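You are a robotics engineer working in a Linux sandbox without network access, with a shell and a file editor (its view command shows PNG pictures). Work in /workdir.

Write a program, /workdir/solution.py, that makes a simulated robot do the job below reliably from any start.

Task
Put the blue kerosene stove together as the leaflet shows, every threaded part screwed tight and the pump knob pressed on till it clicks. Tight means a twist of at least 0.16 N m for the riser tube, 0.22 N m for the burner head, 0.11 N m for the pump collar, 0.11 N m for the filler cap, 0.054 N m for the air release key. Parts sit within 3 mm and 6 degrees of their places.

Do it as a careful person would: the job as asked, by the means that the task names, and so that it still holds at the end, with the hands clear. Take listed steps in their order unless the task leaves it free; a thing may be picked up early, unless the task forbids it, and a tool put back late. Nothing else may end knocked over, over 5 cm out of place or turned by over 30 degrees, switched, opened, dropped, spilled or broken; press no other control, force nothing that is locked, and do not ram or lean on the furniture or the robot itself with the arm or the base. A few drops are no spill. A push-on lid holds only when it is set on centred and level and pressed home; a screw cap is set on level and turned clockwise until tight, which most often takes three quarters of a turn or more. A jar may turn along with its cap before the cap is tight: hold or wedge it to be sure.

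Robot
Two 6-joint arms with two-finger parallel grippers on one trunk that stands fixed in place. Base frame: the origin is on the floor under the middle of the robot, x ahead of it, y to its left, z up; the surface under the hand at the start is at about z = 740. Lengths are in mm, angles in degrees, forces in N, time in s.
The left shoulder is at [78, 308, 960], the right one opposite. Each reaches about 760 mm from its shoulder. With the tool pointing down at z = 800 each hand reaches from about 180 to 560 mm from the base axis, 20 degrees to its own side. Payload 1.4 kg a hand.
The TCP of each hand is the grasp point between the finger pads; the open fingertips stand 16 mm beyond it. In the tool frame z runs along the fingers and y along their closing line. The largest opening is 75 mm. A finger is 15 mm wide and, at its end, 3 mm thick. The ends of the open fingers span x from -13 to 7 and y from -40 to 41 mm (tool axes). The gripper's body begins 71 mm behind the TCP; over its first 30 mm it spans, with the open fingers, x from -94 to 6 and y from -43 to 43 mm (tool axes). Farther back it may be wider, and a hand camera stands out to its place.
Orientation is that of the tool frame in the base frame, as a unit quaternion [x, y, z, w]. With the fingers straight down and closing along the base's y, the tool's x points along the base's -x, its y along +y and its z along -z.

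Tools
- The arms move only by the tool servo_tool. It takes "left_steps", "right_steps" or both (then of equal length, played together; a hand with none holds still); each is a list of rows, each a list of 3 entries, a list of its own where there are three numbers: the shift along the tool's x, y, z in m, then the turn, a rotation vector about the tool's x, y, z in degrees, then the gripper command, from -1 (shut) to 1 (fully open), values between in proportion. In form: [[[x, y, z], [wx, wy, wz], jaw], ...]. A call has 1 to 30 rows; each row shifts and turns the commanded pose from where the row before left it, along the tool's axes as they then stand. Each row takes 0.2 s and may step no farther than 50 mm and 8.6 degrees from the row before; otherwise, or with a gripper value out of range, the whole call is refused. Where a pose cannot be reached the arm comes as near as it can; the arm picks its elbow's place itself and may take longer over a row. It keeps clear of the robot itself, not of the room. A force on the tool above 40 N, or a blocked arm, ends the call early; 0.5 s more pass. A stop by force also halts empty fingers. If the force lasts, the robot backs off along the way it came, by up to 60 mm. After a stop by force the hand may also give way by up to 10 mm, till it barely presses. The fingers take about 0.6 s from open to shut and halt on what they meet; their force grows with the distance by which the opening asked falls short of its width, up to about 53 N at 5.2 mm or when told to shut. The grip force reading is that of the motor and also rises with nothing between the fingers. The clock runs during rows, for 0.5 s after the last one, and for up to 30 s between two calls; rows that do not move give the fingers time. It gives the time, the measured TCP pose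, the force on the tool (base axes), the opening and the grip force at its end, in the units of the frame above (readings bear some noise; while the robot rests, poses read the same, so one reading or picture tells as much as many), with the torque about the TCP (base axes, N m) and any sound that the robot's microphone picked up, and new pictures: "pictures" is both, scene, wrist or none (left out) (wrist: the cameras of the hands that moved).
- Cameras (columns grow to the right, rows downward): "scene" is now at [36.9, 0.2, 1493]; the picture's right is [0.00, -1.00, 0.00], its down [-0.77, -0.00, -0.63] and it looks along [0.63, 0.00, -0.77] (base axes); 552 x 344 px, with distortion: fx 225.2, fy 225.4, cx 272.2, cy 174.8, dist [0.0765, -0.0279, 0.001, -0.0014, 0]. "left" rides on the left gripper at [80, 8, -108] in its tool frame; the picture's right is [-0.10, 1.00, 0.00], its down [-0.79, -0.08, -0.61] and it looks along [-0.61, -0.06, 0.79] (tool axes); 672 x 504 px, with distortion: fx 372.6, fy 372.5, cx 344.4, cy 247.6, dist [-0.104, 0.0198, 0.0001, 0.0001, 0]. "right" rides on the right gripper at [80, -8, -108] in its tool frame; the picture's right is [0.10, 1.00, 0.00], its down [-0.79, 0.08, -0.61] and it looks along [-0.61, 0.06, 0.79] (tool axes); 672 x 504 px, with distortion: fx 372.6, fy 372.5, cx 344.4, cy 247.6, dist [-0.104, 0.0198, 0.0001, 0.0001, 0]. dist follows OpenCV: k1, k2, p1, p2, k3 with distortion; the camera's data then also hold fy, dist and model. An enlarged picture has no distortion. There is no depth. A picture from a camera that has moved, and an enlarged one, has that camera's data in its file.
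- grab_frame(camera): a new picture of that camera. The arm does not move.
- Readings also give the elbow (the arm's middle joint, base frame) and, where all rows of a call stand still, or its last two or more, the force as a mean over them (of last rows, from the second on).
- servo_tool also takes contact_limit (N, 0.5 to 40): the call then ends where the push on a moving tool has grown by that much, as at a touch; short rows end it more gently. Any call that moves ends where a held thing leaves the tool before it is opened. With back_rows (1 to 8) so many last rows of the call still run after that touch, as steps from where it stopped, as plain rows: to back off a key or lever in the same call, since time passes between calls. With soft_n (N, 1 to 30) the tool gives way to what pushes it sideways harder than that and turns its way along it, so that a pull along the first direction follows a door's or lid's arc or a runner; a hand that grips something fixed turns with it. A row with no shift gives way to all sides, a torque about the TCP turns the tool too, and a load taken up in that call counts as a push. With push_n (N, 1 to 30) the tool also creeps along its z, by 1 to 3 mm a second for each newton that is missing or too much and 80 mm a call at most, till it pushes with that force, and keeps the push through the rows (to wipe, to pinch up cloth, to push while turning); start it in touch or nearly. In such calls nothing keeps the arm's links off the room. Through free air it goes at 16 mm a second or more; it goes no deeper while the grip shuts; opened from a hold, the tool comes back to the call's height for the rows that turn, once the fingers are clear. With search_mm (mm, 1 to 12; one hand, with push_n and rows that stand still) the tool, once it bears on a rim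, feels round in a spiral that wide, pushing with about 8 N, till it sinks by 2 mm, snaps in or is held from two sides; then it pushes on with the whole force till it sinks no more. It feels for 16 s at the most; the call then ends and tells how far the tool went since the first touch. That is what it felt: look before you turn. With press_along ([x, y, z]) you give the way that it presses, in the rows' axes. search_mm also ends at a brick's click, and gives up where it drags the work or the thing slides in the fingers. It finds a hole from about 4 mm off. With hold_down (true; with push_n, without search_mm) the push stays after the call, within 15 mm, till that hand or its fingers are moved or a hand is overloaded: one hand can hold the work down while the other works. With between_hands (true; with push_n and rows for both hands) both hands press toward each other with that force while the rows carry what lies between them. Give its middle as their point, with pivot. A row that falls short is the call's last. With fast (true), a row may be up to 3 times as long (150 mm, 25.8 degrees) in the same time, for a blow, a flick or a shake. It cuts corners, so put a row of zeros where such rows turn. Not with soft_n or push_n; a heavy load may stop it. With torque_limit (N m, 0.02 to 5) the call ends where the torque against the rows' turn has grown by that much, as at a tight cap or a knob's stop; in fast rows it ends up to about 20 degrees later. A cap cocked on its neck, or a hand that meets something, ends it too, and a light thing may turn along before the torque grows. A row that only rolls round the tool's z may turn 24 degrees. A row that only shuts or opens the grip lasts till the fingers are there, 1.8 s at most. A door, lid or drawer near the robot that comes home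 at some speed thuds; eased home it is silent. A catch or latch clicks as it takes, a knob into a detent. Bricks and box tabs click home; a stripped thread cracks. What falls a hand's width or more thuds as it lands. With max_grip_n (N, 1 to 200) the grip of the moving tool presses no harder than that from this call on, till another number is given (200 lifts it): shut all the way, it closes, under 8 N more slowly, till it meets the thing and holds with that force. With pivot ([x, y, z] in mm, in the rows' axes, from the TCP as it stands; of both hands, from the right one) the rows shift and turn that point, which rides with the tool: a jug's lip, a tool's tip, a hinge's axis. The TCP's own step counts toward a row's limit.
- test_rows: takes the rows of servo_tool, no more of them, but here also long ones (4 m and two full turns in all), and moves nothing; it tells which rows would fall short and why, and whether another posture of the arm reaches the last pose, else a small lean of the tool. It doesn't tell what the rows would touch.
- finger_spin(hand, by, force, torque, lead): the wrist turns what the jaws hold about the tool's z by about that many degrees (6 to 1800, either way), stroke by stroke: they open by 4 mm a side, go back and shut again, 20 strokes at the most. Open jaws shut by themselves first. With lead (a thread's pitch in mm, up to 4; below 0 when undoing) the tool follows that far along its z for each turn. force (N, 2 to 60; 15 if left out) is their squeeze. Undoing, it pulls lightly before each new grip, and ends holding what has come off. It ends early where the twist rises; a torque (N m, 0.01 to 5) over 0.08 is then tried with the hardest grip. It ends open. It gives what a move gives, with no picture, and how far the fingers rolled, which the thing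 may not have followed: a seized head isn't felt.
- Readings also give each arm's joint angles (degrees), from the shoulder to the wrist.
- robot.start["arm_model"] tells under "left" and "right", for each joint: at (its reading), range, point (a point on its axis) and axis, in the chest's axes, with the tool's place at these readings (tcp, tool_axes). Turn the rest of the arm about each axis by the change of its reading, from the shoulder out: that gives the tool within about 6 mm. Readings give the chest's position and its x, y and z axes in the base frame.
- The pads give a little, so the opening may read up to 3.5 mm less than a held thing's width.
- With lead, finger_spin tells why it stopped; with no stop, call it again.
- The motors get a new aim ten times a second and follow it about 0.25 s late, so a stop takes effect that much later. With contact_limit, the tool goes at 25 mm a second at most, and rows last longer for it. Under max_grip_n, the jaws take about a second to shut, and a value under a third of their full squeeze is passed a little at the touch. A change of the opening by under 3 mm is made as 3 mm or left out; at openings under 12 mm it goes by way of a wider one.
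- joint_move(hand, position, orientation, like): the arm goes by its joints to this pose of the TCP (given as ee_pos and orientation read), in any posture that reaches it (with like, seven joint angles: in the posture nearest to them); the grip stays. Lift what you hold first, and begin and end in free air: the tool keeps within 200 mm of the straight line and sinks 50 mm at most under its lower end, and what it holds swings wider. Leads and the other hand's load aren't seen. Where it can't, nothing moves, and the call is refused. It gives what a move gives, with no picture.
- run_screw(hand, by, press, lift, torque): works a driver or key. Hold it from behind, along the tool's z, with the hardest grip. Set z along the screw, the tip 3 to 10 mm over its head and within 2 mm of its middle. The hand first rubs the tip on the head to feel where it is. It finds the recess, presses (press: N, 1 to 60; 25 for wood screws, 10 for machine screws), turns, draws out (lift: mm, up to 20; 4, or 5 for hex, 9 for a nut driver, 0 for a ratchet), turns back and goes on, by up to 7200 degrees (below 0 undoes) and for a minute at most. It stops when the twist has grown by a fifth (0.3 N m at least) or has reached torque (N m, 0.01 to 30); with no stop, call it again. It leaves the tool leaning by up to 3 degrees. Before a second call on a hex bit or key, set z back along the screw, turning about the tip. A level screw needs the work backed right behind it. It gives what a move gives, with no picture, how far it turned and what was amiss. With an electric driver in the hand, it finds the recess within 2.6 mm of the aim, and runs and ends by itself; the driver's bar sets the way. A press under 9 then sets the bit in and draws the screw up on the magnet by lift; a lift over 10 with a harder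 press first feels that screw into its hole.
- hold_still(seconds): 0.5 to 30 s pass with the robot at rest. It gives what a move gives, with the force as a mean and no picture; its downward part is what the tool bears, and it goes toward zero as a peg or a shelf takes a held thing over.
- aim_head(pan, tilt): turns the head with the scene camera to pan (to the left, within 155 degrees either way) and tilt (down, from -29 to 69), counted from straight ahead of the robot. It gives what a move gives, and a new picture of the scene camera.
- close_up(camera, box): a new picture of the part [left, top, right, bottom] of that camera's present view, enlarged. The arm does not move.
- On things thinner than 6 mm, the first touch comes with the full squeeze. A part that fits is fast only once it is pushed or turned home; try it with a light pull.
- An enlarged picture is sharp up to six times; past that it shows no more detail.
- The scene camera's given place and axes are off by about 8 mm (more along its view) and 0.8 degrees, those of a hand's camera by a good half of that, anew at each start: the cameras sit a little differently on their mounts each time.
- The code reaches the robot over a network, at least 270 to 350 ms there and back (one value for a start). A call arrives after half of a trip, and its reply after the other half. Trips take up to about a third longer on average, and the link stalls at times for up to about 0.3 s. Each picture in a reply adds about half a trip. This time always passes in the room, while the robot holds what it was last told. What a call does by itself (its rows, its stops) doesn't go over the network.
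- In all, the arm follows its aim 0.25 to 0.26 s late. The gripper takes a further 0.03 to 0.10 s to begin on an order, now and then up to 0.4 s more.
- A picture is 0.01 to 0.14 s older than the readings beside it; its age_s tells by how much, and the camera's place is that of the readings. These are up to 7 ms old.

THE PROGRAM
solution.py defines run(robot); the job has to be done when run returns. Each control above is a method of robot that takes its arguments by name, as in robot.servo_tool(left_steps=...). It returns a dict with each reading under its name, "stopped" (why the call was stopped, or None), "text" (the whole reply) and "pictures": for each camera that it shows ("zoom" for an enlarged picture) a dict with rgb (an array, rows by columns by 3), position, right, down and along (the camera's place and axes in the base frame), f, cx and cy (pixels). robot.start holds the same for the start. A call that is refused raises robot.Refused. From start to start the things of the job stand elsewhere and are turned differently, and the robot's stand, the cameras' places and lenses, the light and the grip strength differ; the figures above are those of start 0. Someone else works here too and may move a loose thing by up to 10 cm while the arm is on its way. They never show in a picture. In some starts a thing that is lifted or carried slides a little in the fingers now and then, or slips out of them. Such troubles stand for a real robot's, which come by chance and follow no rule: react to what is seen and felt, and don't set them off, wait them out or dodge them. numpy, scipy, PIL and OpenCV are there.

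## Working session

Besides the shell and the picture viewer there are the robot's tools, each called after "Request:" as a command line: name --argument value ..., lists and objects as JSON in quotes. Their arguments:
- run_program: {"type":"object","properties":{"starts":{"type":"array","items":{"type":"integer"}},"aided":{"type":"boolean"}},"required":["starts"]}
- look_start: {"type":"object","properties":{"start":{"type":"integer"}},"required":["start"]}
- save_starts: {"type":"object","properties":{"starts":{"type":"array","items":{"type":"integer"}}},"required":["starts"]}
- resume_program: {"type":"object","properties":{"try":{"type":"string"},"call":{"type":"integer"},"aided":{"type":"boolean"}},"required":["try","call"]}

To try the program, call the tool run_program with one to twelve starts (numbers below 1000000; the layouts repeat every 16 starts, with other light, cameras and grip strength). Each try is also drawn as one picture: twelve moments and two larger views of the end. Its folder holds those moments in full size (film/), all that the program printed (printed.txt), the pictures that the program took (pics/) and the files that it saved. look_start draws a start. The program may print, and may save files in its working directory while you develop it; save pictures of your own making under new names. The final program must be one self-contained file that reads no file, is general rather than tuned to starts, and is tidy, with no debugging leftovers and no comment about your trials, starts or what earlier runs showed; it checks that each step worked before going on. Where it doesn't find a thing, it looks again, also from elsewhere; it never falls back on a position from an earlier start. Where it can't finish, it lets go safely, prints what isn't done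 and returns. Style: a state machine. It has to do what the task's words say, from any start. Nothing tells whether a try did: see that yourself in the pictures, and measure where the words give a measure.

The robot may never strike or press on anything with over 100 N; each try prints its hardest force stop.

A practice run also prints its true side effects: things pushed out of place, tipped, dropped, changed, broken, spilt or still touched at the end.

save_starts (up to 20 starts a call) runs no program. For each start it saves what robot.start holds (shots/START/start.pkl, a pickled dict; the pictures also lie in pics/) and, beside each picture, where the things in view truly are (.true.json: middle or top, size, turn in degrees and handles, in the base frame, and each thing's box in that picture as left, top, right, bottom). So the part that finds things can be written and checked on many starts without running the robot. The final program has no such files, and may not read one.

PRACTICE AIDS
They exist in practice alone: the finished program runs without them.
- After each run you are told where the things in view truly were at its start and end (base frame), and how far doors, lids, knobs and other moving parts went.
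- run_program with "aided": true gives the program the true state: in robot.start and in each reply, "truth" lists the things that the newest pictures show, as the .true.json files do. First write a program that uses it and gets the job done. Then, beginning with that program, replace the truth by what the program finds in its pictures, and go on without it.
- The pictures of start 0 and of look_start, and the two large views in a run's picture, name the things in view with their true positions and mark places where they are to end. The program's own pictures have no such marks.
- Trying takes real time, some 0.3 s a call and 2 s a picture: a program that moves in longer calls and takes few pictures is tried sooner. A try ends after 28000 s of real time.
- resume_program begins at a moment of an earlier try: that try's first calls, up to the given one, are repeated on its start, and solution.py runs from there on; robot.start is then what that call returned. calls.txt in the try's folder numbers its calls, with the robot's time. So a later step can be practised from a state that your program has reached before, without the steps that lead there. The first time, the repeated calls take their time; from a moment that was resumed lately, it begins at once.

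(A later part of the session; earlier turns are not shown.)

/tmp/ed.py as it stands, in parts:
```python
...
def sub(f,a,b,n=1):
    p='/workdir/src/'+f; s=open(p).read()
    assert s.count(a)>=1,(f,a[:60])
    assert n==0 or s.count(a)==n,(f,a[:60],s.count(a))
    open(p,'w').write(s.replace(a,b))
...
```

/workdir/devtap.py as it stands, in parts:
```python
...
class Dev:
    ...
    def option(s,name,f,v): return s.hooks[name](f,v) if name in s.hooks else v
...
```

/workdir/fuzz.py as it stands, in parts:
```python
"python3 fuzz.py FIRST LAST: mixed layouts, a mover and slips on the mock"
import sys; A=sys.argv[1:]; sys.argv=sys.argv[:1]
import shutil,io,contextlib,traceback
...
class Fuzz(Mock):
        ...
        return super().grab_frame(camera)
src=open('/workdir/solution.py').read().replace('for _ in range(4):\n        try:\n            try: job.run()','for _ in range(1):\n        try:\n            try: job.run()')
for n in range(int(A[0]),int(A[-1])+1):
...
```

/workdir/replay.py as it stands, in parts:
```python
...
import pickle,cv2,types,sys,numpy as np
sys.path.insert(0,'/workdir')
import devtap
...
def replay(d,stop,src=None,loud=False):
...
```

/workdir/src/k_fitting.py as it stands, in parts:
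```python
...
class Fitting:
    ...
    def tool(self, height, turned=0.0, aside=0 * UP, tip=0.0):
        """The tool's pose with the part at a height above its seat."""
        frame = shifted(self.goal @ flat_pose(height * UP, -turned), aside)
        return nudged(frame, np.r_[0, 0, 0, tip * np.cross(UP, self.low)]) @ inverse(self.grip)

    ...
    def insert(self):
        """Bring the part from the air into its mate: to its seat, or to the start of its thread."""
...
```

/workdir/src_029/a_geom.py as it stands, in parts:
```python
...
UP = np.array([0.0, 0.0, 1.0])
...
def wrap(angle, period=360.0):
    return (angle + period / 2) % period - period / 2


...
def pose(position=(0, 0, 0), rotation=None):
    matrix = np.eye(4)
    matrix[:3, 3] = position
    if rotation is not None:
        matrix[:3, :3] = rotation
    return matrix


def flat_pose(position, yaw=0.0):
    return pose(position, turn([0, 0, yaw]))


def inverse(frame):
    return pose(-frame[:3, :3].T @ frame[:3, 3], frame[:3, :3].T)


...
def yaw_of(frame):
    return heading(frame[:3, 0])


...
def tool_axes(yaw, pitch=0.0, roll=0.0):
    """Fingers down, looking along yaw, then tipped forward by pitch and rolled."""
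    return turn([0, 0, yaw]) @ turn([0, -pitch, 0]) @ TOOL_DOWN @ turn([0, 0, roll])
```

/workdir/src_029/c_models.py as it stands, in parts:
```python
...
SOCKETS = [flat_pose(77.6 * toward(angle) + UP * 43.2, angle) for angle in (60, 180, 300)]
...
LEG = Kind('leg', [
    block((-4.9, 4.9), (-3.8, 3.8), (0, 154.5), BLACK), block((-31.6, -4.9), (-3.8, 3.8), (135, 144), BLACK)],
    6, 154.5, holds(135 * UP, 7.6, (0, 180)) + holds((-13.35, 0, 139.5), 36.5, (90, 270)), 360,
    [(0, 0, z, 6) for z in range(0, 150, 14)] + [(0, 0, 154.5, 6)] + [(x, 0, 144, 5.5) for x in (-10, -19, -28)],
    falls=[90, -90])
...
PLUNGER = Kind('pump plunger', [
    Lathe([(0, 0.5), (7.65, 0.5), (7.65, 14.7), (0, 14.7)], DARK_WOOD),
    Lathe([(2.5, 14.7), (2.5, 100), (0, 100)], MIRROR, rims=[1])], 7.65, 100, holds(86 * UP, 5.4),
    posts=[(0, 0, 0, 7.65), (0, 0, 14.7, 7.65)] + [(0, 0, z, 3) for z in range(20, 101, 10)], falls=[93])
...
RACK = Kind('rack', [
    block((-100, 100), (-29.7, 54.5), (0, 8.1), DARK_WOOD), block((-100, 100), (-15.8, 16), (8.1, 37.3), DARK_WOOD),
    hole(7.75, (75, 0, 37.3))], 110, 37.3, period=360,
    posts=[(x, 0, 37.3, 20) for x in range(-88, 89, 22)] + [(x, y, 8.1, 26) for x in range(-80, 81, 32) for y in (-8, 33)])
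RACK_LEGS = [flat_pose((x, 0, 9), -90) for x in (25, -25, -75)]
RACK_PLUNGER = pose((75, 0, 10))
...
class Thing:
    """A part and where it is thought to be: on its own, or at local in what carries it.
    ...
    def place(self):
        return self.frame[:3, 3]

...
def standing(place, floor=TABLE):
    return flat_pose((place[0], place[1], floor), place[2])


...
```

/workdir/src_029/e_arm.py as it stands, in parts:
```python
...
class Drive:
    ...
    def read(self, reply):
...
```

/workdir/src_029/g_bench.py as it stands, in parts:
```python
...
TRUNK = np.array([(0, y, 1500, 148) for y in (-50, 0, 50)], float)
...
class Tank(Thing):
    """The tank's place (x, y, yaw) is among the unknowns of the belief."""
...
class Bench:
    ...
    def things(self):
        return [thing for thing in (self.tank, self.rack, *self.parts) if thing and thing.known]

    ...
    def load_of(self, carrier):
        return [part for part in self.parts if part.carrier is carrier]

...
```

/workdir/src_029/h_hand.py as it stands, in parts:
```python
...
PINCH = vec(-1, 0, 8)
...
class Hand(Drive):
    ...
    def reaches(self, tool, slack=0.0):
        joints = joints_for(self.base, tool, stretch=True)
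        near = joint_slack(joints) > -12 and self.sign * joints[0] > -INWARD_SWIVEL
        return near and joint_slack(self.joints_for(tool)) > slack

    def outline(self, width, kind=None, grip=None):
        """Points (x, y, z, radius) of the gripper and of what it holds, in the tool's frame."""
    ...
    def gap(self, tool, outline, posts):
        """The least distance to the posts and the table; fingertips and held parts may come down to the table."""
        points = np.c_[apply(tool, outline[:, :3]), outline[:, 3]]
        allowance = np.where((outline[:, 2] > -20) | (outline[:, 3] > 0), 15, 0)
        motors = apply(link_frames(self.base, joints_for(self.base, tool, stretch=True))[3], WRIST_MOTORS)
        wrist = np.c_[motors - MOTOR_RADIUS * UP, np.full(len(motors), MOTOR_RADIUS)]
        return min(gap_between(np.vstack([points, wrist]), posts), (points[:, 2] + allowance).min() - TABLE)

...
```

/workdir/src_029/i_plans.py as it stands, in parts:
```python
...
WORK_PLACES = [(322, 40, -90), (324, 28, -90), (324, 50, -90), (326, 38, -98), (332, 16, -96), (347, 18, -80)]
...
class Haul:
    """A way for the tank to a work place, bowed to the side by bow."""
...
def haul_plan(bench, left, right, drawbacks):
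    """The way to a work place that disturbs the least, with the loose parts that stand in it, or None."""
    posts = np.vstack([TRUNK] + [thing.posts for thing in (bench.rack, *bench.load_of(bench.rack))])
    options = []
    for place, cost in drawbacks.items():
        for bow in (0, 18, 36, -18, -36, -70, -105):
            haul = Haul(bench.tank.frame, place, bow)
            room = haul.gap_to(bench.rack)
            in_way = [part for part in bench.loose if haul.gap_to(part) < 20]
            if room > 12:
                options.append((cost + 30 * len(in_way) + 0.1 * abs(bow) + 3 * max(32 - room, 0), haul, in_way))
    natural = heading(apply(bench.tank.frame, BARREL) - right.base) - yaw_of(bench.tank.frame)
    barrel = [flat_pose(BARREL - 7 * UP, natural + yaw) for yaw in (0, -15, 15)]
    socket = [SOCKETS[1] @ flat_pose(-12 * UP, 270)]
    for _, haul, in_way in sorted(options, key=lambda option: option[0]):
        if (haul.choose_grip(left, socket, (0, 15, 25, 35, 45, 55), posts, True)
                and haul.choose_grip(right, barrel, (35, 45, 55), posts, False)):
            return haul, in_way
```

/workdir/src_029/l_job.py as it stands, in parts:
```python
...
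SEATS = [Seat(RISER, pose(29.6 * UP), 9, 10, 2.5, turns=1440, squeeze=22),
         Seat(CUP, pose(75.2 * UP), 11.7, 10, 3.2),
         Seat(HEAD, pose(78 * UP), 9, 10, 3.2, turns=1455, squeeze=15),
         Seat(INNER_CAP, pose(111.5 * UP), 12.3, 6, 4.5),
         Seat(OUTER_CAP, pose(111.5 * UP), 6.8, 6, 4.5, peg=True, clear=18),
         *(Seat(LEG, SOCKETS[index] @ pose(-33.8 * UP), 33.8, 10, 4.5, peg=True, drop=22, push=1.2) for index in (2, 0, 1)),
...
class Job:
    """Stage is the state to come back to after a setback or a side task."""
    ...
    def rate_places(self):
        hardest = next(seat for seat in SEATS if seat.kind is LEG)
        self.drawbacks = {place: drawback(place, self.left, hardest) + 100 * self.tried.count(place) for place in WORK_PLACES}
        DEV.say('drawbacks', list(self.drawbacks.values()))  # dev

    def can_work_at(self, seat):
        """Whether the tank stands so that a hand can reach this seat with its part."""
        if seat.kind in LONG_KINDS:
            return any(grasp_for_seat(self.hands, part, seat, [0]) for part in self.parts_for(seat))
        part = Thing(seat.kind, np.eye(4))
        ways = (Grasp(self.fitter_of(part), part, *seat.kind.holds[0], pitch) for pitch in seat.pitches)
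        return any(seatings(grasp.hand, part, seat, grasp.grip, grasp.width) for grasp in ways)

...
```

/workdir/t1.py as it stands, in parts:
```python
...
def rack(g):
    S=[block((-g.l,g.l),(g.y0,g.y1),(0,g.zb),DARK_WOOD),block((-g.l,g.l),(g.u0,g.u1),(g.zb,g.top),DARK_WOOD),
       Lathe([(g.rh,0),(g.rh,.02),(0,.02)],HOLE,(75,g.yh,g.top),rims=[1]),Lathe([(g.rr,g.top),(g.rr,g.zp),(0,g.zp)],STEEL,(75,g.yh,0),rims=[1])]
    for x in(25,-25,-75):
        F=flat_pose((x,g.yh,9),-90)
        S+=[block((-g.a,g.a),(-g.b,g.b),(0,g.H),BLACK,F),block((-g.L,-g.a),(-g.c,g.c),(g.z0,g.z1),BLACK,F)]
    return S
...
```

```bash
cd /workdir && cat > /tmp/h2.py <<'E'
import sys; sys.path.insert(0,'/workdir')
from replay import *
for d in ('mock_start1032','mock_start1035'):
    job,m=replay(d,25); globals().update({k:v for k,v in m.__dict__.items() if k[0]!='_'})
    b=job.bench; print(d,'tank',b.tank.place.round(),round(yaw_of(b.tank.frame)),'rack',b.rack.place.round(),round(yaw_of(b.rack.frame)))
    posts = np.vstack([TRUNK] + [thing.posts for thing in (b.rack, *b.load_of(b.rack))]); hand=job.left
    h=Haul(b.tank.frame,WORK_PLACES[0],-70)
    for si in (1,0,2):
      for yaw in (270,255,240,225,210,180,285,300) if si==1 else (270,0,90,180):
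        for pitch in (0,15,25,35,45,55):
            hold=SOCKETS[si] @ flat_pose(-12 * UP, yaw)
            local = hold @ pose(rotation=tool_axes(0, pitch)) @ pose(-PINCH); h.righting[hand]=pitch
            tools = [h.tool(hand, local, part) for part in np.linspace(0, 1, 9)]; tools.append(tools[0] @ pose(-45 * UP))
            if all(hand.reaches(t,2) for t in tools): print(si,yaw,pitch,[round(hand.gap(t,hand.outline(45),posts)) for t in tools],round(hand.gap(tools[0],hand.outline(45),b.tank.posts[:4]))); break
E
python3 /tmp/h2.py; sed -n 30,62p src/c_models.py; sed -n 60,251p src/h_hand.py
```

```text
mock_start1032 tank [558. 163. 740.] -93 rack [375. 291. 740.] -82
1 270 15 [12, 25, 27, 38, 38, 38, 38, 38, 39, 17] 13
1 255 15 [13, 4, 15, 33, 38, 38, 38, 38, 39, 17] 13
1 240 15 [30, 5, 14, 13, 38, 38, 38, 38, 39, 29] 13
1 225 15 [37, 14, 9, 15, 18, 38, 38, 38, 39, 44] 13
1 210 15 [37, 37, 7, 15, 19, 22, 38, 38, 39, 75] 13
1 285 15 [33, 31, 38, 38, 38, 38, 38, 38, 26, 36] 13
1 300 15 [37, 37, 38, 38, 38, 38, 38, 26, 9, 65] 13
0 0 35 [36, 36, 37, 37, 37, 37, 38, 38, 39, 64] 12
2 90 0 [39, 39, 39, 39, 39, 39, 39, 39, 35, 72] -5
2 180 0 [39, 39, 39, 39, 39, 39, 39, 30, 1, 84] 14
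mock_start1035 tank [605. 158. 740.] -96 rack [440. 341. 740.] -72
1 270 25 [2, 37, 37, 37, 37, 38, 38, 38, 39, 19] 12
1 255 25 [0, 8, 37, 37, 37, 38, 38, 38, 39, -2] 12
1 240 25 [9, 9, 24, 37, 37, 38, 38, 38, 39, -1] 12
1 225 25 [21, 12, 12, 37, 37, 38, 38, 38, 39, 23] 12
1 210 35 [36, 8, 4, 1, 37, 37, 38, 38, 39, 55] 12
1 285 25 [32, 37, 37, 37, 37, 38, 38, 38, 39, 36] 12
1 300 25 [37, 37, 37, 37, 37, 38, 38, 38, 39, 71] 12
0 0 45 [36, 36, 36, 36, 37, 37, 38, 38, 39, 48] 12
2 90 15 [25, 37, 38, 38, 38, 38, 38, 38, 35, 52] 13
2 180 15 [37, 37, 38, 38, 38, 38, 38, 31, 1, 81] 13


DRUM = vec(164.3, 0, 0)
NECK = vec(164.3, -30.2, 118.0)
BARREL = vec(164.3, 30.2, 122.0)
SOCKETS = [flat_pose(77.6 * toward(angle) + UP * 43.2, angle) for angle in (60, 180, 300)]


def tank_shapes():
    corner = math.degrees(math.acos((94 - 66.3) / DRUM[0]))
    outline = [94 * toward(a) for a in np.linspace(corner, 360 - corner, 50)]
    outline += [DRUM + 66.3 * toward(a) for a in np.linspace(-corner, corner, 34)]
    pipe = [3.95 * toward(a) for a in np.arange(22.5, 360, 45)]
    shapes = [prism(outline, 7, 9.4, BLUE, uprights=False),
              Lathe([(59.8, 9.4), (59.8, 103.4), (61.7, 103.4), (61.7, 104), (0, 104)], BLUE, DRUM, rims=[3]),
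              Lathe([(13.6, 9.4), (13.6, 30.7), (2.8, 30.7), (2.8, 39), (0, 39)], BRASS, rims=[0, 1]),
              prism(pipe, 12.6, 105, BRASS, pose((0, 0, 20.6), turn([0, 90, 0]))),
              Lathe([(10.25, -14), (10.25, 0), (0, 0)], BRASS, NECK),
              hole(7.5, NECK),
              Lathe([(11.05, -18), (11.05, 0), (0, 0)], BRASS, BARREL),
              hole(7.6, BARREL)]
    for socket in SOCKETS:
        shapes += [block((-8.37, 8.37), (-7.39, 7.39), (-33.8, 0), BLUE, socket),
                   block((-4.84, 4.84), (-3.84, 3.84), (0, 0.02), HOLE, socket)]
    return shapes


def hexagon(across, z):
    return [across / math.sqrt(3) * toward(angle) + UP * z for angle in range(30, 390, 60)]


def holds(point, width, yaws=range(0, 360, 15)):
    return [(flat_pose(point, yaw), width) for yaw in yaws]
    def joints_for(self, tool, play=0):
        """The joint readings at which the tool truly has this pose, or comes nearest to it."""
        joints = joints_for(self.base, tool, stretch=True)
        for _ in range(3):
            wanted = tool_at(self.base, joints) @ inverse(self.tool_for(joints, play)) @ tool
            joints = joints_for(self.base, wanted, stretch=True)
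        return joints

    def reaches(self, tool, slack=0.0):
        joints = joints_for(self.base, tool, stretch=True)
        near = joint_slack(joints) > -12 and self.sign * joints[0] > -INWARD_SWIVEL
        return near and joint_slack(self.joints_for(tool)) > slack

    def outline(self, width, kind=None, grip=None):
        """Points (x, y, z, radius) of the gripper and of what it holds, in the tool's frame."""
        points = hull_points(round(width))
        points = np.c_[points, np.zeros(len(points))]
        if kind:
            load = np.vstack([kind.posts, np.c_[kind.corners, np.full(len(kind.corners), 0.01)]])
            points = np.vstack([points, np.c_[apply(grip, load[:, :3]), load[:, 3]]])
        return points

    def gap(self, tool, outline, posts):
        """The least distance to the posts and the table; fingertips and held parts may come down to the table."""
        points = np.c_[apply(tool, outline[:, :3]), outline[:, 3]]
        allowance = np.where((outline[:, 2] > -20) | (outline[:, 3] > 0), 15, 0)
        motors = apply(link_frames(self.base, joints_for(self.base, tool, stretch=True))[3], WRIST_MOTORS)
        wrist = np.c_[motors - MOTOR_RADIUS * UP, np.full(len(motors), MOTOR_RADIUS)]
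        return min(gap_between(np.vstack([points, wrist]), posts), (points[:, 2] + allowance).min() - TABLE)

    def line(self, goal, step=20.0, turning=6.0, start=None):
        start = self.frame if start is None else start
        twist = twist_between(start, goal)
        count = int(max(norm(twist[:3]) / step, norm(twist[3:]) / turning)) + 1
        return [self.joints_for(nudged(start, twist * part)) for part in np.arange(1, count + 1) / count]

    def raised(self, joints, height):
        """Joints with the tool lifted to height, tipped outward as far as the reach makes that necessary."""
        tool = tool_at(self.base, joints)
        tool[2, 3] = max(height, tool[2, 3])
        for tip in range(0, 50, 4):
            lifted = joints_for(self.base, nudged(tool, np.r_[0, 0, 0, tip * toward(joints[0] - 90)]))
            if joint_slack(lifted) > -1:
                return lifted
        return joints - vec(0, 12, 0, 0, 0, 0)

    def route(self, start, end, width):
        """A path of joints that keeps clear of the things on the table."""
        held = self.held
        outline = self.outline(self.width, held.kind, held.local) if held else self.outline(width)
        posts = self.bench.posts([held])
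        ends = [self.tool_for(joints) for joints in (start, end)]
        gaps = [self.gap(tool, outline, posts) for tool in ends]
        best, widest = None, -1e9
        for lift in (None, 0, 30, 60, 100, 150, 210):
            stops = [start, end]
            if lift is not None:
                height = max(tool[2, 3] for tool in ends) + lift
                stops[1:1] = [self.raised(joints, height) for joints in stops]
            path = [joints for pair in zip(stops, stops[1:]) for joints in self.between(*pair)]
            least = 1e9
            for joints in path:
                tool = self.tool_for(joints)
                wanted = min([28] + [gap + 0.25 * norm(tool[:3, 3] - near[:3, 3]) for gap, near in zip(gaps, ends)])
                least = min(least, self.gap(tool, outline, posts) - wanted + 1)
            if least > widest:
                best, widest = path, least
            if least >= 0:
                break
        DEV.say('tight route', round(widest)) if widest < 0 else None  # dev
        return best

    def between(self, start, end):
        """Joints on the way from start to end, a row apart."""
        tools = [tool_at(self.base, joints) for joints in np.linspace(start, end, 5)]
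        steps = [twist_between(*pair) for pair in zip(tools, tools[1:])]
        count = 4 * max(max(norm(step[:3]) / 48, norm(step[3:]) / 13) for step in steps)
        return list(np.linspace(start, end, int(count + 0.97) + 1)[1:])

    def travel(self, goal, jaw=None):
        """Go to a pose, or to joints, through free air."""
        end = self.joints_for(goal) if goal.ndim == 2 else goal
        path = self.route(self.joints, end, max(self.jaw, jaw or 0))
        self.follow(path + [end], jaw, fast=True)

    def go(self, goal, jaw=None, step=20.0):
        self.follow(self.line(goal, step), jaw)

    def park(self):
        if abs(self.joints - self.parking).max() > 8:
            self.travel(self.parking)

    def exact_joints(self, goal):
        """Joints for a pose near by, allowing for the play that the move there takes up."""
        change = self.joints_for(goal, self.play) - self.joints
        return self.joints_for(goal, np.clip(self.play + change / 0.15, -1, 1))

    def fine_joints(self, point, target):
        """Joints that bring a point of the tool to target by the shoulder and the wrist alone."""
        used = SHOULDER_ONLY + WRIST_ONLY > 0
        joints, play = self.joints.copy(), np.where(used, 1.0, self.play)
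        for _ in range(3):
            shifts = joint_twists(self.base, joints, apply(tool_at(self.base, joints), point))[0]
            joints[used] += np.degrees(np.linalg.solve(shifts[used].T, target - apply(self.tool_for(joints, play), point)))
        return joints

    def miss(self, goal, point):
        """How far a point that rides with the tool is from where the goal would have it."""
        return apply(goal, point) - apply(self.frame, point)

    def place_at(self, goal, point, tolerance, step=8.0):
        """Go straight to a pose near by, and correct till a point of the tool is within tolerance sideways."""
        self.follow(self.line(goal, step)[:-1] + [self.exact_joints(goal)])
        misses = [self.miss(goal, point)]  # dev
        for _ in range(4):
            miss = self.miss(goal, point)
            if norm(miss * (1, 1, 0.5)) < tolerance or norm(self.reply[self.side + '_wrist_force']) > 20:
                break
            self.creep(self.exact_joints(goal))
            misses.append(self.miss(goal, point))  # dev
        DEV.say('place_at', misses)  # dev

    def shut(self, **options):
        self.send(self.rows([self.order] * 2, 0), **options)

    def let_go(self, jaw):
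        """Open, with the motors' push taken off first."""
        self.send(self.rows([self.joints + self.sag]) + self.rows([self.order] * 2, min(jaw, OPEN)))

    def seeing(self, point, distance, pitch, roll, lean=0.0):
        """A tool pose from which point shows clear of the fingers."""
        axes = tool_axes(heading(point - self.base), pitch) @ turn([lean, 0, 0]) @ turn([0, 0, roll])
        return pose(point - axes @ (self.mount[:3, 3] + distance * CLEAR_SIGHT), axes)

    def visit(self, point, distance, roll=0.0, lean=0.0, pitch=0):
        """Go where the camera shows point, as upright as the reach allows; False if there is no such place."""
        outline, posts = self.outline(OPEN), self.bench.posts()
        for pitch in (*range(pitch, 56, 5), *range(pitch - 5, -31, -5)):
            tool = self.seeing(point, distance, pitch, roll, lean)
            if self.reaches(tool, 2) and self.gap(tool, outline, posts) > 35:
                self.travel(tool, OPEN)
                return True
        return False

    def look(self, at=None, magnify=1.0):
        bracket = self.model(self.joints, self.play)
        self.lens.frame = bracket(self.belief.values) @ self.mount
        if at is None:
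            view = View(self.robot.grab_frame(camera=self.side)['pictures'][self.side])
        else:
            view = zoomed(self.robot, self.side, self.lens, at, magnify)
        view.place, view.unknowns = lambda values: bracket(values) @ self.mount, self.unknowns
        view.frame, view.tool = self.lens.frame, self.frame
        view.gripper = [(gripper_shapes(self.width), view.tool)]
        DEV.view(view, self.bench, self)  # dev
        return view

    def find_fingers(self, view):
        """Measure where the fingers stand before the camera."""
        view.gripper = [(gripper_shapes(self.width)[4:], view.tool)]
        fit = fit_body([view], finger_shapes(self.width), view.tool, [5, 5, 5, 0.01, 0.01, 0.01], 12, TABLE, self.bench.bodies())
        DEV.say(self.side, 'fingers', (inverse(view.tool) @ fit.frame)[:3, 3], round(fit.support, 2))  # dev
        if fit.support > 0.6:
            self.fingers = self.fingers @ inverse(view.tool) @ fit.frame
        return fit.support > 0.6

    def inspect(self, views, expected):
        """Measure how the held part lies in the fingers; it may have slid or tipped."""
        part, view = self.held, views[0]
        axes = block_diag(view.tool[:3, :3], view.tool[:3, :3])
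        others = self.bench.bodies([part])
        starts = [(slide, (2, 0.7, 2, 0.6, 0.8, 1.5), 6) for slide in SLIDES]
        starts.insert(1, (SLIDES[0], (5, 1, 5, 1, 7, 2), 14 if part.kind.large else 7))
        fits = []
        for slide, spread, reach in starts:
            fits.append(fit_body(views, part.kind.shapes, view.tool @ shifted(expected, slide),
                                 axes @ np.diag(np.square(spread)) @ axes.T, reach, TABLE, others, apply(view.tool, PINCH)))
            DEV.say('in hand', twist_between(expected, inverse(view.tool) @ fits[-1].frame), fits[-1].support, fits[-1].clarity, fits[-1].count)  # dev
            if fits[-1].support > 0.9:
                break
        best = max(fits, key=lambda fit: fit.clarity + 0.03 * (fit is fits[0])
                   - 0.004 * norm(twist_between(view.tool @ expected, fit.frame)))
        if best.support > 0.45:
            part.local = inverse(view.tool) @ best.frame
        return best.support > 0.45

    def locate_tank(self, views):
        """The tank's pose as these views show it, which near by is truer than the belief's."""
        fit = self.bench.sight_tank(views)
        if not fit:
            raise Trouble('the tank is not in sight')
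        return self.frame @ inverse(views[0].tool) @ fit.frame
```

```bash
cd /workdir && cat src/g_bench.py; sed -n 62,260p src/c_models.py
```

```text
from f_belief import *


# ---------------------------------------------------------------------------
# The things on the table
# ---------------------------------------------------------------------------

FIRM_KINDS = (RISER, CUP, HEAD, FILLER_CAP, COLLAR)
HEAD_AIMS = ((0, 56), (-25, 50), (25, 50), (0, 66), (0, 42))
TRUNK = np.array([(0, y, 1500, 148) for y in (-50, 0, 50)], float)
TILES = [vec(x, y, TABLE + 20) for y in (-290, 340) for x in (380, 650)]


class Trouble(Exception):
    """A step did not work out."""


def zoomed(robot, camera, lens, at, magnify):
    half = vec(lens.width, lens.height) / magnify / 2
    middle = np.clip(lens.project(at), half, vec(lens.width, lens.height) - half)
    box = [int(round(edge)) for edge in np.r_[middle - half, middle + half]]
    return View(robot.close_up(camera=camera, box=box)['pictures']['zoom'])


def table_sides(view):
    """How far the table's top reaches to the right and to the left, by its colour."""
    across = np.arange(-640, 641, 8)
    points = [[(x, y, TABLE) for x in range(380, 760, 12)] for y in across]
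    bare = sample(view.likeness[WOOD], view.project(points)).mean(1) > 0.25
    return max(across[~bare & (across < -450)], default=-640), min(across[~bare & (across > 450)], default=640)


class Tank(Thing):
    """The tank's place (x, y, yaw) is among the unknowns of the belief."""

    def __init__(self, belief, frame):
        super().__init__(TANK, frame)
        self.belief = belief
        self.loosen(15, 4, frame)

    def loosen(self, shift, turning, frame=None):
        frame = self.frame if frame is None else frame
        self.unknowns = self.belief.add([*frame[:2, 3], yaw_of(frame)], [shift, shift, turning])

    @property
    def frame(self):
        return standing(self.belief.values[self.unknowns])


class Bench:
    """The things on the table, as far as they are known."""

    def __init__(self, robot):
        self.robot, self.belief = robot, Belief()
        self.tank = self.rack = None
        self.parts = [Thing(kind, np.eye(4), known=False) for kind in LOOSE_KINDS]
        self.scene_error, self.sides = np.zeros(3), None

    @property
    def things(self):
        return [thing for thing in (self.tank, self.rack, *self.parts) if thing and thing.known]

    @property
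    def loose(self):
        return [part for part in self.parts if part.known and part.carrier is None]

    @property
    def missing(self):
        return [part for part in self.parts if not part.known]

    def load_of(self, carrier):
        return [part for part in self.parts if part.carrier is carrier]

    def posts(self, without=()):
        return np.vstack([TRUNK] + [thing.posts for thing in self.things if thing not in without])

    def bodies(self, without=()):
        return [(thing.kind.shapes, thing.frame) for thing in self.things if thing not in without]

    def overview(self, aim):
        view = View(self.robot.aim_head(pan=aim[0], tilt=aim[1])['pictures']['scene'])
        view.frame = shifted(view.told, -self.scene_error)
        DEV.view(view, self)  # dev
        return view

    def tile(self, wide, middle, across=720):
        magnify = wide.width * norm(middle - wide.eye) / (wide.focal[0] * across)
        view = zoomed(self.robot, 'scene', wide, middle, min(magnify, 6))
        view.frame = shifted(view.told, -self.scene_error)
        DEV.view(view, self)  # dev
        return view

    def find_tank(self, wide):
        for match in Search(wide, []).candidates([TANK])[:1]:
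            view = self.tile(wide, match.middle, 520)
            fit = fit_body([view], TANK.shapes, match.frame, [10, 10, 0.1, 0.01, 0.01, 4], 18, TABLE)
            if match.quality > 0.3 and fit.support > 0.45:
                self.tank = Tank(self.belief, fit.frame)
        return bool(self.tank)

    def find_rack(self, views):
        """Look for the rack with what stands in it."""
        rack, load = self.rack, self.load_of(self.rack) if self.rack else []
        kind = loaded_rack([part.local for part in load if part.kind is LEG] if rack else RACK_LEGS)
        searches = [Search(view, view.gripper + self.bodies([rack, *load, *self.loose])) for view in views]
        matches = ranked(match for search in searches for match in search.candidates([kind], rack and rack.place, 220))
        if not matches or matches[0].quality < GOOD_MATCH:
            return False
        if not rack:
            self.rack = Thing(RACK, matches[0].frame)
            self.parts += [Thing(LEG, local, self.rack) for local in RACK_LEGS] + [Thing(PLUNGER, RACK_PLUNGER, self.rack)]
        self.rack.set(matches[0].frame)
        return True

    def survey(self, aim, parts):
        """Search the whole table for these parts with the head's camera, and for the tank and the rack if need be."""
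        wide = self.overview(aim)
        self.sides = self.sides or table_sides(wide)
        if self.tank or self.find_tank(wide):
            views = [self.tile(wide, middle) for middle in TILES]
            if not self.rack:
                self.find_rack(views)
            self.discover(views, parts)

    def discover(self, views, parts):
        """Search views from one place for these parts, wherever they may be."""
        searches = [Search(view, view.gripper + self.bodies(self.loose), any(part.fallen for part in parts)) for view in views]
        self.adopt([(part, distinct(match for search in searches for match in search.candidates(part.ways)))
                    for part in parts], views[0].eye)

    def adopt(self, offers, eye):
        """Give the parts the best of the matches on offer; returns those that have got one."""
        others = [(part.middle, part.kind.radius) for part in self.loose if part not in dict(offers)]
        chosen = share_out(offers, eye, others)[1]
        DEV.say('adopt', [(p.kind.name[-6:], m[0].kind.angle if m else 0, round(float(m[0].quality), 2) if m else 0, round(norm(chosen[p].place - p.place)) if p in chosen else None) for p, m in offers])  # dev
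        for part, match in chosen.items():
            part.set(match.frame, match.kind)
        return list(chosen)

    def realign(self, before):
        """Carry the head camera's findings along with the tank, which it had seen at before."""
        error = before[:3, 3] - self.tank.place
        self.scene_error += error
        for thing in (self.rack, *self.loose):
            thing.set(shifted(thing.frame, -error))

    def refresh(self, view, wanted=None):
        """Bring the places of the loose parts in a hand's view up to date; returns those that it shows."""
        on_tank = bool(wanted) and (wanted.fallen or wanted.place[2] > TABLE + 1)
        search, offers = Search(view, view.gripper + self.bodies(self.loose), on_tank), []
        for part in self.loose:
            shows = search.shows(part) and norm(part.place - view.eye) < 480
            if shows or part is wanted:
                matches = [search.closest(part.kind, part.place, 22, yaw_of(part.frame))]
                if matches[0].quality < 0.75:
                    matches += [Match(match.kind, match.frame, match.quality - 0.05)
                                for match in search.candidates(part.ways, part.place)]
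                offers.append((part, distinct(matches)))
        return self.adopt(offers, view.eye)

    def tell_apart(self, view, part):
        """The filler cap and the pump collar look alike from afar; swap the two if this is the other one."""
        twin = next((other for other in self.load_of(None) if {other.kind, part.kind} == {FILLER_CAP, COLLAR}), None)
        if twin:
            search = Search(view, view.gripper + self.bodies(self.loose), part.place[2] > TABLE + 1)
            collar, cap = (search.closest(kind, part.place, 8).quality for kind in (COLLAR, FILLER_CAP))
            DEV.say('twins', part.kind.name, collar, cap)  # dev
            if max(collar, cap) > GOOD_MATCH and (collar < cap - 0.2 if part.kind is COLLAR else collar > cap - 0.03):
                part.kind, twin.kind = twin.kind, part.kind

    def recognise(self, view, part):
        """Tell from close by in which way a part that has fallen rests."""
        search, others = Search(view, view.gripper + self.bodies(self.loose), True), self.bodies([part])
        matches = [search.closest(way, part.place, 0.6 * way.reach) for way in part.ways]
        if part.kind.upright is PLUNGER:
            matches[-1].set(aligned(view, matches[-1], others))
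        else:
            matches += [search.closest(match.kind, match.place, 6, yaw_of(match.frame) + 180)
                        for match in matches if match.kind.period == 360]
        fits = {match: fit_body([view], match.kind.shapes, match.frame, [3, 3, 1, 2, 2, 5], 3, TABLE, others)
                for match in matches if match.quality > ranked(matches)[0].quality - 0.25}
        best = max(fits, key=lambda match: match.quality + 0.0012 * fits[match].evidence + 0.01 * (not match.kind.angle))
        DEV.say('recognise', part.kind.name, best.kind.angle, [(m.kind.angle, round(yaw_of(m.frame)), m.quality, f.clarity, round(f.evidence)) for m, f in fits.items()], DEV.truth(part.kind.name, apply(inverse(self.tank.frame), part.place)[:2]))  # dev
        part.set(standing([*best.place[:2], yaw_of(fits[best].frame)], part.place[2]), best.kind)

    def sight(self, thing, views, shift=4.0, turning=5.0, least=0.5):
        """Fit a thing that stands still in views from one place, and learn from it about the arm."""
        view, middle, floor = views[0], pose(thing.kind.middle), thing.place[2]
        frozen, camera = view.frame, view.place
        load = [part for part in self.load_of(thing) if part.kind in ((LEG,) if thing is self.rack else FIRM_KINDS)]
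        shapes = thing.kind.shapes + [Moved(shape, part.local) for part in load for shape in part.kind.shapes]
        unknowns = thing.unknowns if thing is self.tank else self.belief.add(
            [*thing.place[:2], yaw_of(thing.frame)], [50, 50, 20 if thing.kind.period else 0.01])

        def predict(values):
            return frozen @ inverse(camera(values)) @ standing(values[unknowns], floor) @ middle
        index = np.r_[view.unknowns, unknowns]
        guess = predict(self.belief.values)
        if thing is self.tank:
            doubt = self.belief.doubt(predict, index)
            reach = max(2.5 * math.sqrt(np.trace(doubt[:3, :3])), 5)
        else:
            doubt = self.belief.doubt(predict, view.unknowns)
            doubt += np.diag(vec(shift, shift, 0, 0, 0, turning * bool(thing.kind.period)) ** 2)
            reach = 1.5 * shift
        others = self.bodies([thing, *load])
        fit = fit_body(views, shapes, guess @ inverse(middle), 4 * doubt, reach, TABLE, others, guess[:3, 3])
        if fit.support < 0.8 and thing in (self.tank, self.rack):
            bolder = fit_body(views, shapes, guess @ inverse(middle), 36 * doubt, 3 * reach, TABLE, others, guess[:3, 3])
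            fit = bolder if bolder.support > fit.support + 0.1 else fit
        DEV.say('sight', thing.kind.name, round(reach, 1), twist_between(guess, fit.frame @ middle), round(fit.support, 2), fit.count)  # dev
        if fit.support > least:
            self.belief.observe(predict, index, fit.frame @ middle, fit.information)
            if thing is not self.tank:
                thing.set(standing(self.belief.values[unknowns], floor))
            return fit

    def sight_tank(self, views):
        """Fit the tank, searching the first view for it if it is not where it was."""
        fit = self.sight(self.tank, views)
        if not fit:
            matches = Search(views[0], views[0].gripper).candidates([TANK], self.tank.place, 300)
            if matches and matches[0].quality > 0.45:
                self.tank.loosen(10, 4, matches[0].frame)
                fit = self.sight(self.tank, views)
        return fit
    return [(flat_pose(point, yaw), width) for yaw in yaws]


class Kind:
    """A sort of part; period is the turn after which it looks the same, falls are the angles at which it can lie.

    Its holds (frame, width) are places where the fingers can close on it, along the frame's y.
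    Its posts (x, y, z, radius) are upright cylinders that stand for it in checks of clearance.
    """

    def __init__(self, name, shapes, radius, height, holds=(), period=0, posts=None, middle=None, falls=()):
        self.name, self.shapes, self.radius, self.height = name, shapes, radius, height
        self.holds, self.period = holds, period
        self.posts = np.array([(0, 0, 0, radius), (0, 0, height, radius)] if posts is None else posts, float)
        self.material = shapes[0].material
        self.middle = UP * height / 2 if middle is None else vec(*middle)
        self.reach = max(norm(shape.middle - self.middle) + shape.reach for shape in shapes)
        self.large = self.reach > 45
        self.corners = np.vstack([shape.corners for shape in shapes])
        self.upright, self.rest, self.angle = self, np.eye(4), 0
        self.ways = [self] + [Toppled(self, angle, *holds[-1]) for angle in falls]

    def grounded(self, rotation):
        """The pose in which the part, turned so, touches the ground, with its middle over the origin."""
        frame = pose(rotation=rotation) @ pose(-self.middle)
        return shifted(frame, -apply(frame, self.corners)[:, 2].min() * UP)


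class Toppled(Kind):
    """A sort of part as it lies when it has fallen over toward the x of a hold; rest is the upright sort's pose in it."""

    def __init__(self, upright, angle, hold, width):
        rest = upright.grounded(turn([0, angle, 0]) @ hold[:3, :3].T)
        waist = apply(rest, hold[:3, 3])
        waist[2] = max(waist[2], 8.5) if waist[2] > 5 or angle == 180 else 6
        ways = holds(waist, width) if angle == 180 else holds(waist, width, (0, 180))
        super().__init__(upright.name, [Moved(shape, rest) for shape in upright.shapes], upright.radius,
                         apply(rest, upright.corners)[:, 2].max(), ways, 360 * (angle != 180), posts_at(upright, rest))
        self.upright, self.rest, self.angle = upright, rest, abs(angle)


def posts_at(kind, frame):
    posts = np.c_[apply(frame, kind.posts[:, :3]), kind.posts[:, 3]]
    posts[:, 2] += posts[:, 3] * math.sin(math.radians(lean_of(frame)))
    return posts


def bored(radius, depth):
    """The start of a profile with a bore from below."""
    return [(0, depth), (radius, depth), (radius, 0)]


RISER = Kind('riser tube', [
    Lathe(bored(3, 9) + [(13.15, 0), (13.15, 5.8), (9, 10), (9, 18.8)], BRASS, rims=[2, 3, 4]),
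    Loft(hexagon(25.4, 18.8), hexagon(25.4, 37), BRASS), Loft(hexagon(25.4, 37), hexagon(20.8, 39.1), BRASS, False),
    Lathe([(10, 39.1), (10, 45), (3.85, 45), (3.85, 56.2), (3, 57), (0, 57)], BRASS, rims=[1, 2, 4])],
    14.7, 57, holds(26 * UP, 25.4, range(30, 390, 60)), 60,
    [(0, 0, 0, 14), (0, 0, 22, 14), (0, 0, 45, 14), (0, 0, 57, 4)])
CUP = Kind('priming cup', [
    Lathe([(4.4, 0), (20, 0), (25, 7.3), (25, 12.8), (23, 12.8), (20.7, 2.6), (4.4, 2.6), (4.4, 0)], BRASS,
          rims=range(7))], 25, 13, holds(10.5 * UP, 50), falls=[180])
HEAD = Kind('burner head', [
    Lathe(bored(4, 9) + [(12, 0), (12, 20), (24.1, 24.6), (25.1, 33.6), (25.1, 40.4), (21.4, 40.4), (21.4, 33.8),
                         (6, 33.8), (6, 44.9), (4.5, 45.9), (0, 45.9)], BRASS, rims=[2, 3, 5, 6, 7, 8, 10, 12])],
    25.1, 46, holds(35 * UP, 50.2), posts=[(0, 0, 0, 25), (0, 0, 40.3, 25), (0, 0, 46, 6)], falls=[64, 165])
INNER_CAP = Kind('inner burner cap', [
    Lathe([(10.8, 15.6), (9.3, 18), (0, 18)], STEEL, rims=[0]), Lathe([(10.8, 0), (10.8, 15.6)], MIRROR, rims=[0]),
    Lathe(bored(8, 15) + [(10.8, 0)], STEEL, rims=[2])], 10.7, 18, holds(15 * UP, 21.4), falls=[90, 180])
OUTER_CAP = Kind('outer burner cap', [
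    Lathe([(0, 24), (18.5, 24), (18.5, 1.3), (20.5, 1.3), (20.7, 25.4), (20.1, 26.8), (0, 26.8)], BLACK, rims=[1, 2, 3, 5])],
    20.7, 28, holds(19 * UP, 41.4), falls=[90, 180])
LEG = Kind('leg', [
    block((-4.9, 4.9), (-3.8, 3.8), (0, 154.5), BLACK), block((-31.6, -4.9), (-3.8, 3.8), (135, 144), BLACK)],
    6, 154.5, holds(135 * UP, 7.6, (0, 180)) + holds((-13.35, 0, 139.5), 36.5, (90, 270)), 360,
    [(0, 0, z, 6) for z in range(0, 150, 14)] + [(0, 0, 154.5, 6)] + [(x, 0, 144, 5.5) for x in (-10, -19, -28)],
    falls=[90, -90])
RING = Kind('pot ring', [Lathe([(43.1, 0), (70, 0), (70, 3.5), (43.1, 3.5), (43.1, 0)], BLACK)]
            + [block((45.4, 68), (-3.5, 3.5), (3.5, 19.6), BLACK, flat_pose((0, 0, 0), a)) for a in range(0, 360, 90)],
            70, 20, [hold for a in range(0, 360, 90) for hold in holds(56.7 * toward(a) + 16 * UP, 22.6, (a - 90, a + 90))],
            90, [(*56 * toward(a)[:2], 4 if a % 90 else 20, 14) for a in range(0, 360, 10)])
FILLER_CAP = Kind('filler cap', [
    Lathe(bored(10.5, 12) + [(16.5, 0), (16.5, 16.8), (3, 16.8), (3, 23.3), (2, 24), (0, 24)], BRASS, rims=[1, 2, 3, 4, 7])],
    16.5, 24, holds(11.5 * UP, 33), posts=[(0, 0, 0, 16.5), (0, 0, 17, 16.5), (0, 0, 24, 3)], falls=[101, 154])
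KEY = Kind('air release key', [
    Lathe(bored(3.2, 7) + [(7.4, 0), (7.4, 9.5), (0, 9.5)], BRASS, rims=[2, 3, 4]),
    block((-11.6, 11.6), (-2.1, 2.1), (10.3, 22), BRASS)],
    12, 22, holds(23.8 * UP, 4.2, (0, 180)) + holds(16 * UP, 23.2, (90, 270)), 180, falls=[111])
PLUNGER = Kind('pump plunger', [
    Lathe([(0, 0.5), (7.65, 0.5), (7.65, 14.7), (0, 14.7)], DARK_WOOD),
    Lathe([(2.5, 14.7), (2.5, 100), (0, 100)], MIRROR, rims=[1])], 7.65, 100, holds(86 * UP, 5.4),
    posts=[(0, 0, 0, 7.65), (0, 0, 14.7, 7.65)] + [(0, 0, z, 3) for z in range(20, 101, 10)], falls=[93])
COLLAR = Kind('pump collar', [
    Lathe(bored(11.3, 11) + [(16, 0), (16, 14.5), (15.6, 15), (0, 15)], BRASS, rims=[1, 2, 3, 4]),
    hole(3.65, (0, 0, 15)), hole(3.65, (0, 0, 10.9))], 16, 15, holds(11.5 * UP, 32), falls=[90, 180])
KNOB = Kind('pump knob', [
    Lathe([(0, 0), (5.1, 0), (12.9, 7.7), (12.9, 20), (11.3, 22), (0, 22)], RED, rims=[1, 2, 3, 4]),
    hole(2.8, (0, 0, -0.1))], 12.9, 22, holds(14 * UP, 25.8), falls=[45, 90, 180])
RISER.ways.append(Toppled(RISER, 90, pose(26 * UP), 28))
KEY.ways.append(Toppled(KEY, 63, pose((-5, 0, 19.5)), 4.2))
for way in LEG.ways[1:]:
    way.holds = way.holds + holds((0, 0, 8.5), 9.8, (0, 180))
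RACK = Kind('rack', [
    block((-100, 100), (-29.7, 54.5), (0, 8.1), DARK_WOOD), block((-100, 100), (-15.8, 16), (8.1, 37.3), DARK_WOOD),
    hole(7.75, (75, 0, 37.3))], 110, 37.3, period=360,
    posts=[(x, 0, 37.3, 20) for x in range(-88, 89, 22)] + [(x, y, 8.1, 26) for x in range(-80, 81, 32) for y in (-8, 33)])
RACK_LEGS = [flat_pose((x, 0, 9), -90) for x in (25, -25, -75)]
RACK_PLUNGER = pose((75, 0, 10))
TANK = Kind('tank', tank_shapes(), 165, 122, period=360, middle=(70, 0, 40), posts=[
    (0, 0, 9.4, 94), (82, 0, 9.4, 80), (*DRUM[:2], 9.4, 66.3), (*DRUM[:2], 104, 61.7), (*NECK, 10.3), (*BARREL, 11),
    (0, 0, 30.7, 13.6), (0, 0, 39, 4)] + [(*socket[:3, 3], 10) for socket in SOCKETS]
    + [(x, 0, 24.6, 6) for x in range(20, 105, 10)])
LOOSE_KINDS = (HEAD, CUP, RISER, FILLER_CAP, COLLAR, KEY, INNER_CAP, OUTER_CAP, KNOB, RING)
LONG_KINDS = (LEG, PLUNGER)


def loaded_rack(legs):
    shapes = RACK.shapes + [Moved(shape, frame) for frame in legs for shape in LEG.shapes]
    return Kind('rack', shapes, 110, 100 if legs else 37, period=360)


class Thing:
    """A part and where it is thought to be: on its own, or at local in what carries it.

    While it counts as fallen, the way in which it rests is in doubt. Misses are tool poses that failed to take it.
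    """

    def __init__(self, kind, local, carrier=None, known=True):
        self.kind, self.local, self.carrier = kind, local, carrier
        self.known, self.fallen, self.misses = known, False, []

    @property
    def frame(self):
        return self.local if self.carrier is None else self.carrier.frame @ self.local

    @property
    def place(self):
        return self.frame[:3, 3]

    @property
    def middle(self):
        return apply(self.frame, self.kind.middle)

    @property
    def posts(self):
        return posts_at(self.kind, self.frame)

    @property
    def ways(self):
        return self.kind.upright.ways if self.fallen else [self.kind]

    def set(self, frame, kind=None):
        self.kind, self.local, self.carrier, self.known = kind or self.kind, frame, None, True

    def lay(self, frame):
        """It is let go in this pose on the table, and falls into the nearest way of resting."""
        kind = min(self.kind.ways, key=lambda way: (abs(way.angle - lean_of(frame) + 2), -way.rest[2, :3] @ frame[2, :3]))
        axis = 2 if kind.angle else 0
        self.set(standing([*apply(frame, self.kind.middle)[:2], heading(frame[:3, axis]) - heading(kind.rest[:3, axis])]), kind)
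        self.fallen = lean_of(frame) > 5

    def doubt(self):
        """It was not found by touch: a loose part is to be looked at again, one already in doubt to be searched for."""
        if self.fallen:
            self.lose()
        self.fallen = self.carrier is None

    def lose(self):
        self.local, self.kind, self.carrier = standing([*self.middle[:2], 0]), self.kind.upright, None
        self.known, self.fallen = False, True


def standing(place, floor=TABLE):
    return flat_pose((place[0], place[1], floor), place[2])


@lru_cache(maxsize=None)
def hull_points(width):
    """Points on the outside of the gripper and its camera, about 10 mm apart where they may come near things."""
    points = []
    for z in np.r_[15.5, 8, np.arange(-2.7, -57, -9)]:
        back = np.interp(-z, [-15.5, 2.7, 45, 57], [-7, -21.6, -58.8, -75])
        outer = np.interp(-z, [-15.5, 2.7, 45, 57], [2.8, 6.6, 20.3, 26])
        for x in np.linspace(back, 5.6, int((5.6 - back) / 10) + 2):
            points += [(x, side * (width / 2 + y), z) for side in (1, -1) for y in (0, outer)]
    across = max(width / 2 + 29, 46)
    points += [(x, y, -60) for x in np.linspace(-94, 7, 8) for y in np.linspace(-across, across, 9)]
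    points += [(x, y, z) for x in (-94, -44, 7) for y in (-44, 0, 44) for z in (-85, -110, -140, -175)]
    camera = ((40, -90), (40, -125), (66, -95), (91, -97), (108, -120), (84, -138))
    points += [(x, y, z) for x, z in camera for y in (-24, 0, 24)]
    return np.array(points)


def gap_between(points, posts):
    """The least distance from points (x, y, z, radius) to posts; below zero where they overlap."""
    if not len(posts):
        return 1e3
    side = np.hypot(points[:, None, 0] - posts[:, 0], points[:, None, 1] - posts[:, 1]) - posts[:, 3] - points[:, 3:]
    over = points[:, None, 2] - posts[:, 2]
    return float((np.hypot(np.maximum(side, 0), np.maximum(over, 0)) + np.minimum(np.maximum(side, over), 0)).min())
```

```bash
cd /workdir && cat > /tmp/e2.py <<'E'
import sys; sys.path.insert(0,'/workdir')
from ed import *
f='i_plans.py'
sub(f,'''    """The way to a work place that disturbs the least, with the loose parts that stand in it, or None."""
''','''    """The way to a work place that disturbs the least, with the loose parts that stand in it, or None.

    The left hand holds a leg's socket, a little askew if the rack is too near; the right one holds the pump's barrel.
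    """
''')
sub(f,'''            if room > 12:
                options.append((cost + 30 * len(in_way) + 0.1 * abs(bow) + 3 * max(32 - room, 0), haul, in_way))
''','''            bother = cost + 30 * len(in_way) + 0.1 * abs(bow) + 3 * max(32 - room, 0)
            options += [(bother + 12 * skew, haul, in_way, skew) for skew in (0, 8, 16) if room > 12]
''')
sub(f,'''    socket = [SOCKETS[1] @ flat_pose(-12 * UP, 270)]
    for _, haul, in_way in sorted(options, key=lambda option: option[0]):
''','''    for _, haul, in_way, skew in sorted(options, key=lambda option: option[0]):
        socket = [SOCKETS[1] @ flat_pose(-12 * UP, 270 + skew)]
''')
E
python3 /tmp/e2.py; cat > planfuzz.py <<'E'
"planning only: is there a haul, and can all seats be worked, for mixed tank and rack places"
import sys; A=sys.argv[1:]; sys.argv=sys.argv[:1]
exec(open('/workdir/fuzz.py').read().split('src=open')[0].replace("A=sys.argv[1:]; sys.argv=sys.argv[:1]","pass"))
import l_job
l_job.DEV.say=lambda *a:None
for n in range(int(A[0]),int(A[1])+1):
    m=Fuzz(n); t=time.process_time(); job=Job(m); b=job.bench
    b.tank=Tank(b.belief,m.tank.frame); b.rack=Thing(RACK,m.things[1].frame); b.sides=(-600,600)
    b.parts=m.things[6:]+[Thing(LEG,l,b.rack) for l in RACK_LEGS]+[Thing(PLUNGER,RACK_PLUNGER,b.rack)]
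    job.rate_places(); p=haul_plan(b,*job.hands,job.drawbacks); info=''
    if p:
        h=p[0]; skew=round(wrap(yaw_of(inverse(SOCKETS[1])@h.grips[job.left]@pose(rotation=tool_axes(0,0).T))-270)); start=b.tank
        b.tank=Tank(b.belief,standing(h.place)); can=[job.can_work_at(s) for s in SEATS]; b.tank=start
        info=f'{h.place} bow {h.bow} skew {skew} inway {len(p[1])} '+('' if all(can) else 'CANNOT '+str([s.kind.name for s,c in zip(SEATS,can) if not c]))
    print(n,'tank',b.tank.place[:2].round(),round(yaw_of(b.tank.frame)),'rack',b.rack.place[:2].round(),round(yaw_of(b.rack.frame)),list(job.drawbacks.values()),info or 'NO PLAN',round(time.process_time()-t,1),flush=True)
E
(OMP_NUM_THREADS=1 timeout 500 python3 planfuzz.py 1032 1090 > pf0.txt 2>&1 &) ; OMP_NUM_THREADS=1 timeout 500 python3 planfuzz.py 1091 1150 > pf1.txt 2>&1; cat pf0.txt pf1.txt | grep -c .; cat pf0.txt pf1.txt | grep -E "NO PLAN|CANNOT|skew [1-9]|Error|line" | cut -c1-200
```

```text
118
1032 tank [555. 163.] -93 rack [371. 291.] -83 [0, 8, 16, 24, 32, 40] (322, 40, -90) bow -70 skew 8 inway 2  5.6
1035 tank [601. 158.] -96 rack [434. 340.] -72 [0, 8, 16, 24, 32, 40] (322, 40, -90) bow 0 skew 16 inway 0  6.1
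1038 tank [656. 108.] -90 rack [489. 291.] -85 [0, 8, 16, 24, 32, 40] (322, 40, -90) bow -36 skew 8 inway 5  5.2
1046 tank [577. 107.] -98 rack [412. 312.] -69 [0, 8, 16, 24, 32, 40] (322, 40, -90) bow 0 skew 8 inway 2  5.4
1067 tank [527. 114.] -98 rack [367. 274.] -85 [0, 8, 16, 24, 32, 40] (322, 40, -90) bow -70 skew 8 inway 2  5.2
1073 tank [636. 119.] -92 rack [466. 306.] -88 [0, 8, 16, 24, 32, 40] (322, 40, -90) bow -36 skew 8 inway 1  5.1
1076 tank [632. 108.] -92 rack [484. 296.] -87 [0, 8, 16, 24, 32, 40] (322, 40, -90) bow -36 skew 8 inway 3  4.7
1097 tank [636. 124.] -76 rack [403. 268.] -100 [0, 8, 16, 24, 32, 40] NO PLAN 4.4
1122 tank [676. 119.] -86 rack [413. 330.] -60 [0, 8, 16, 24, 32, 40] NO PLAN 5.3
```

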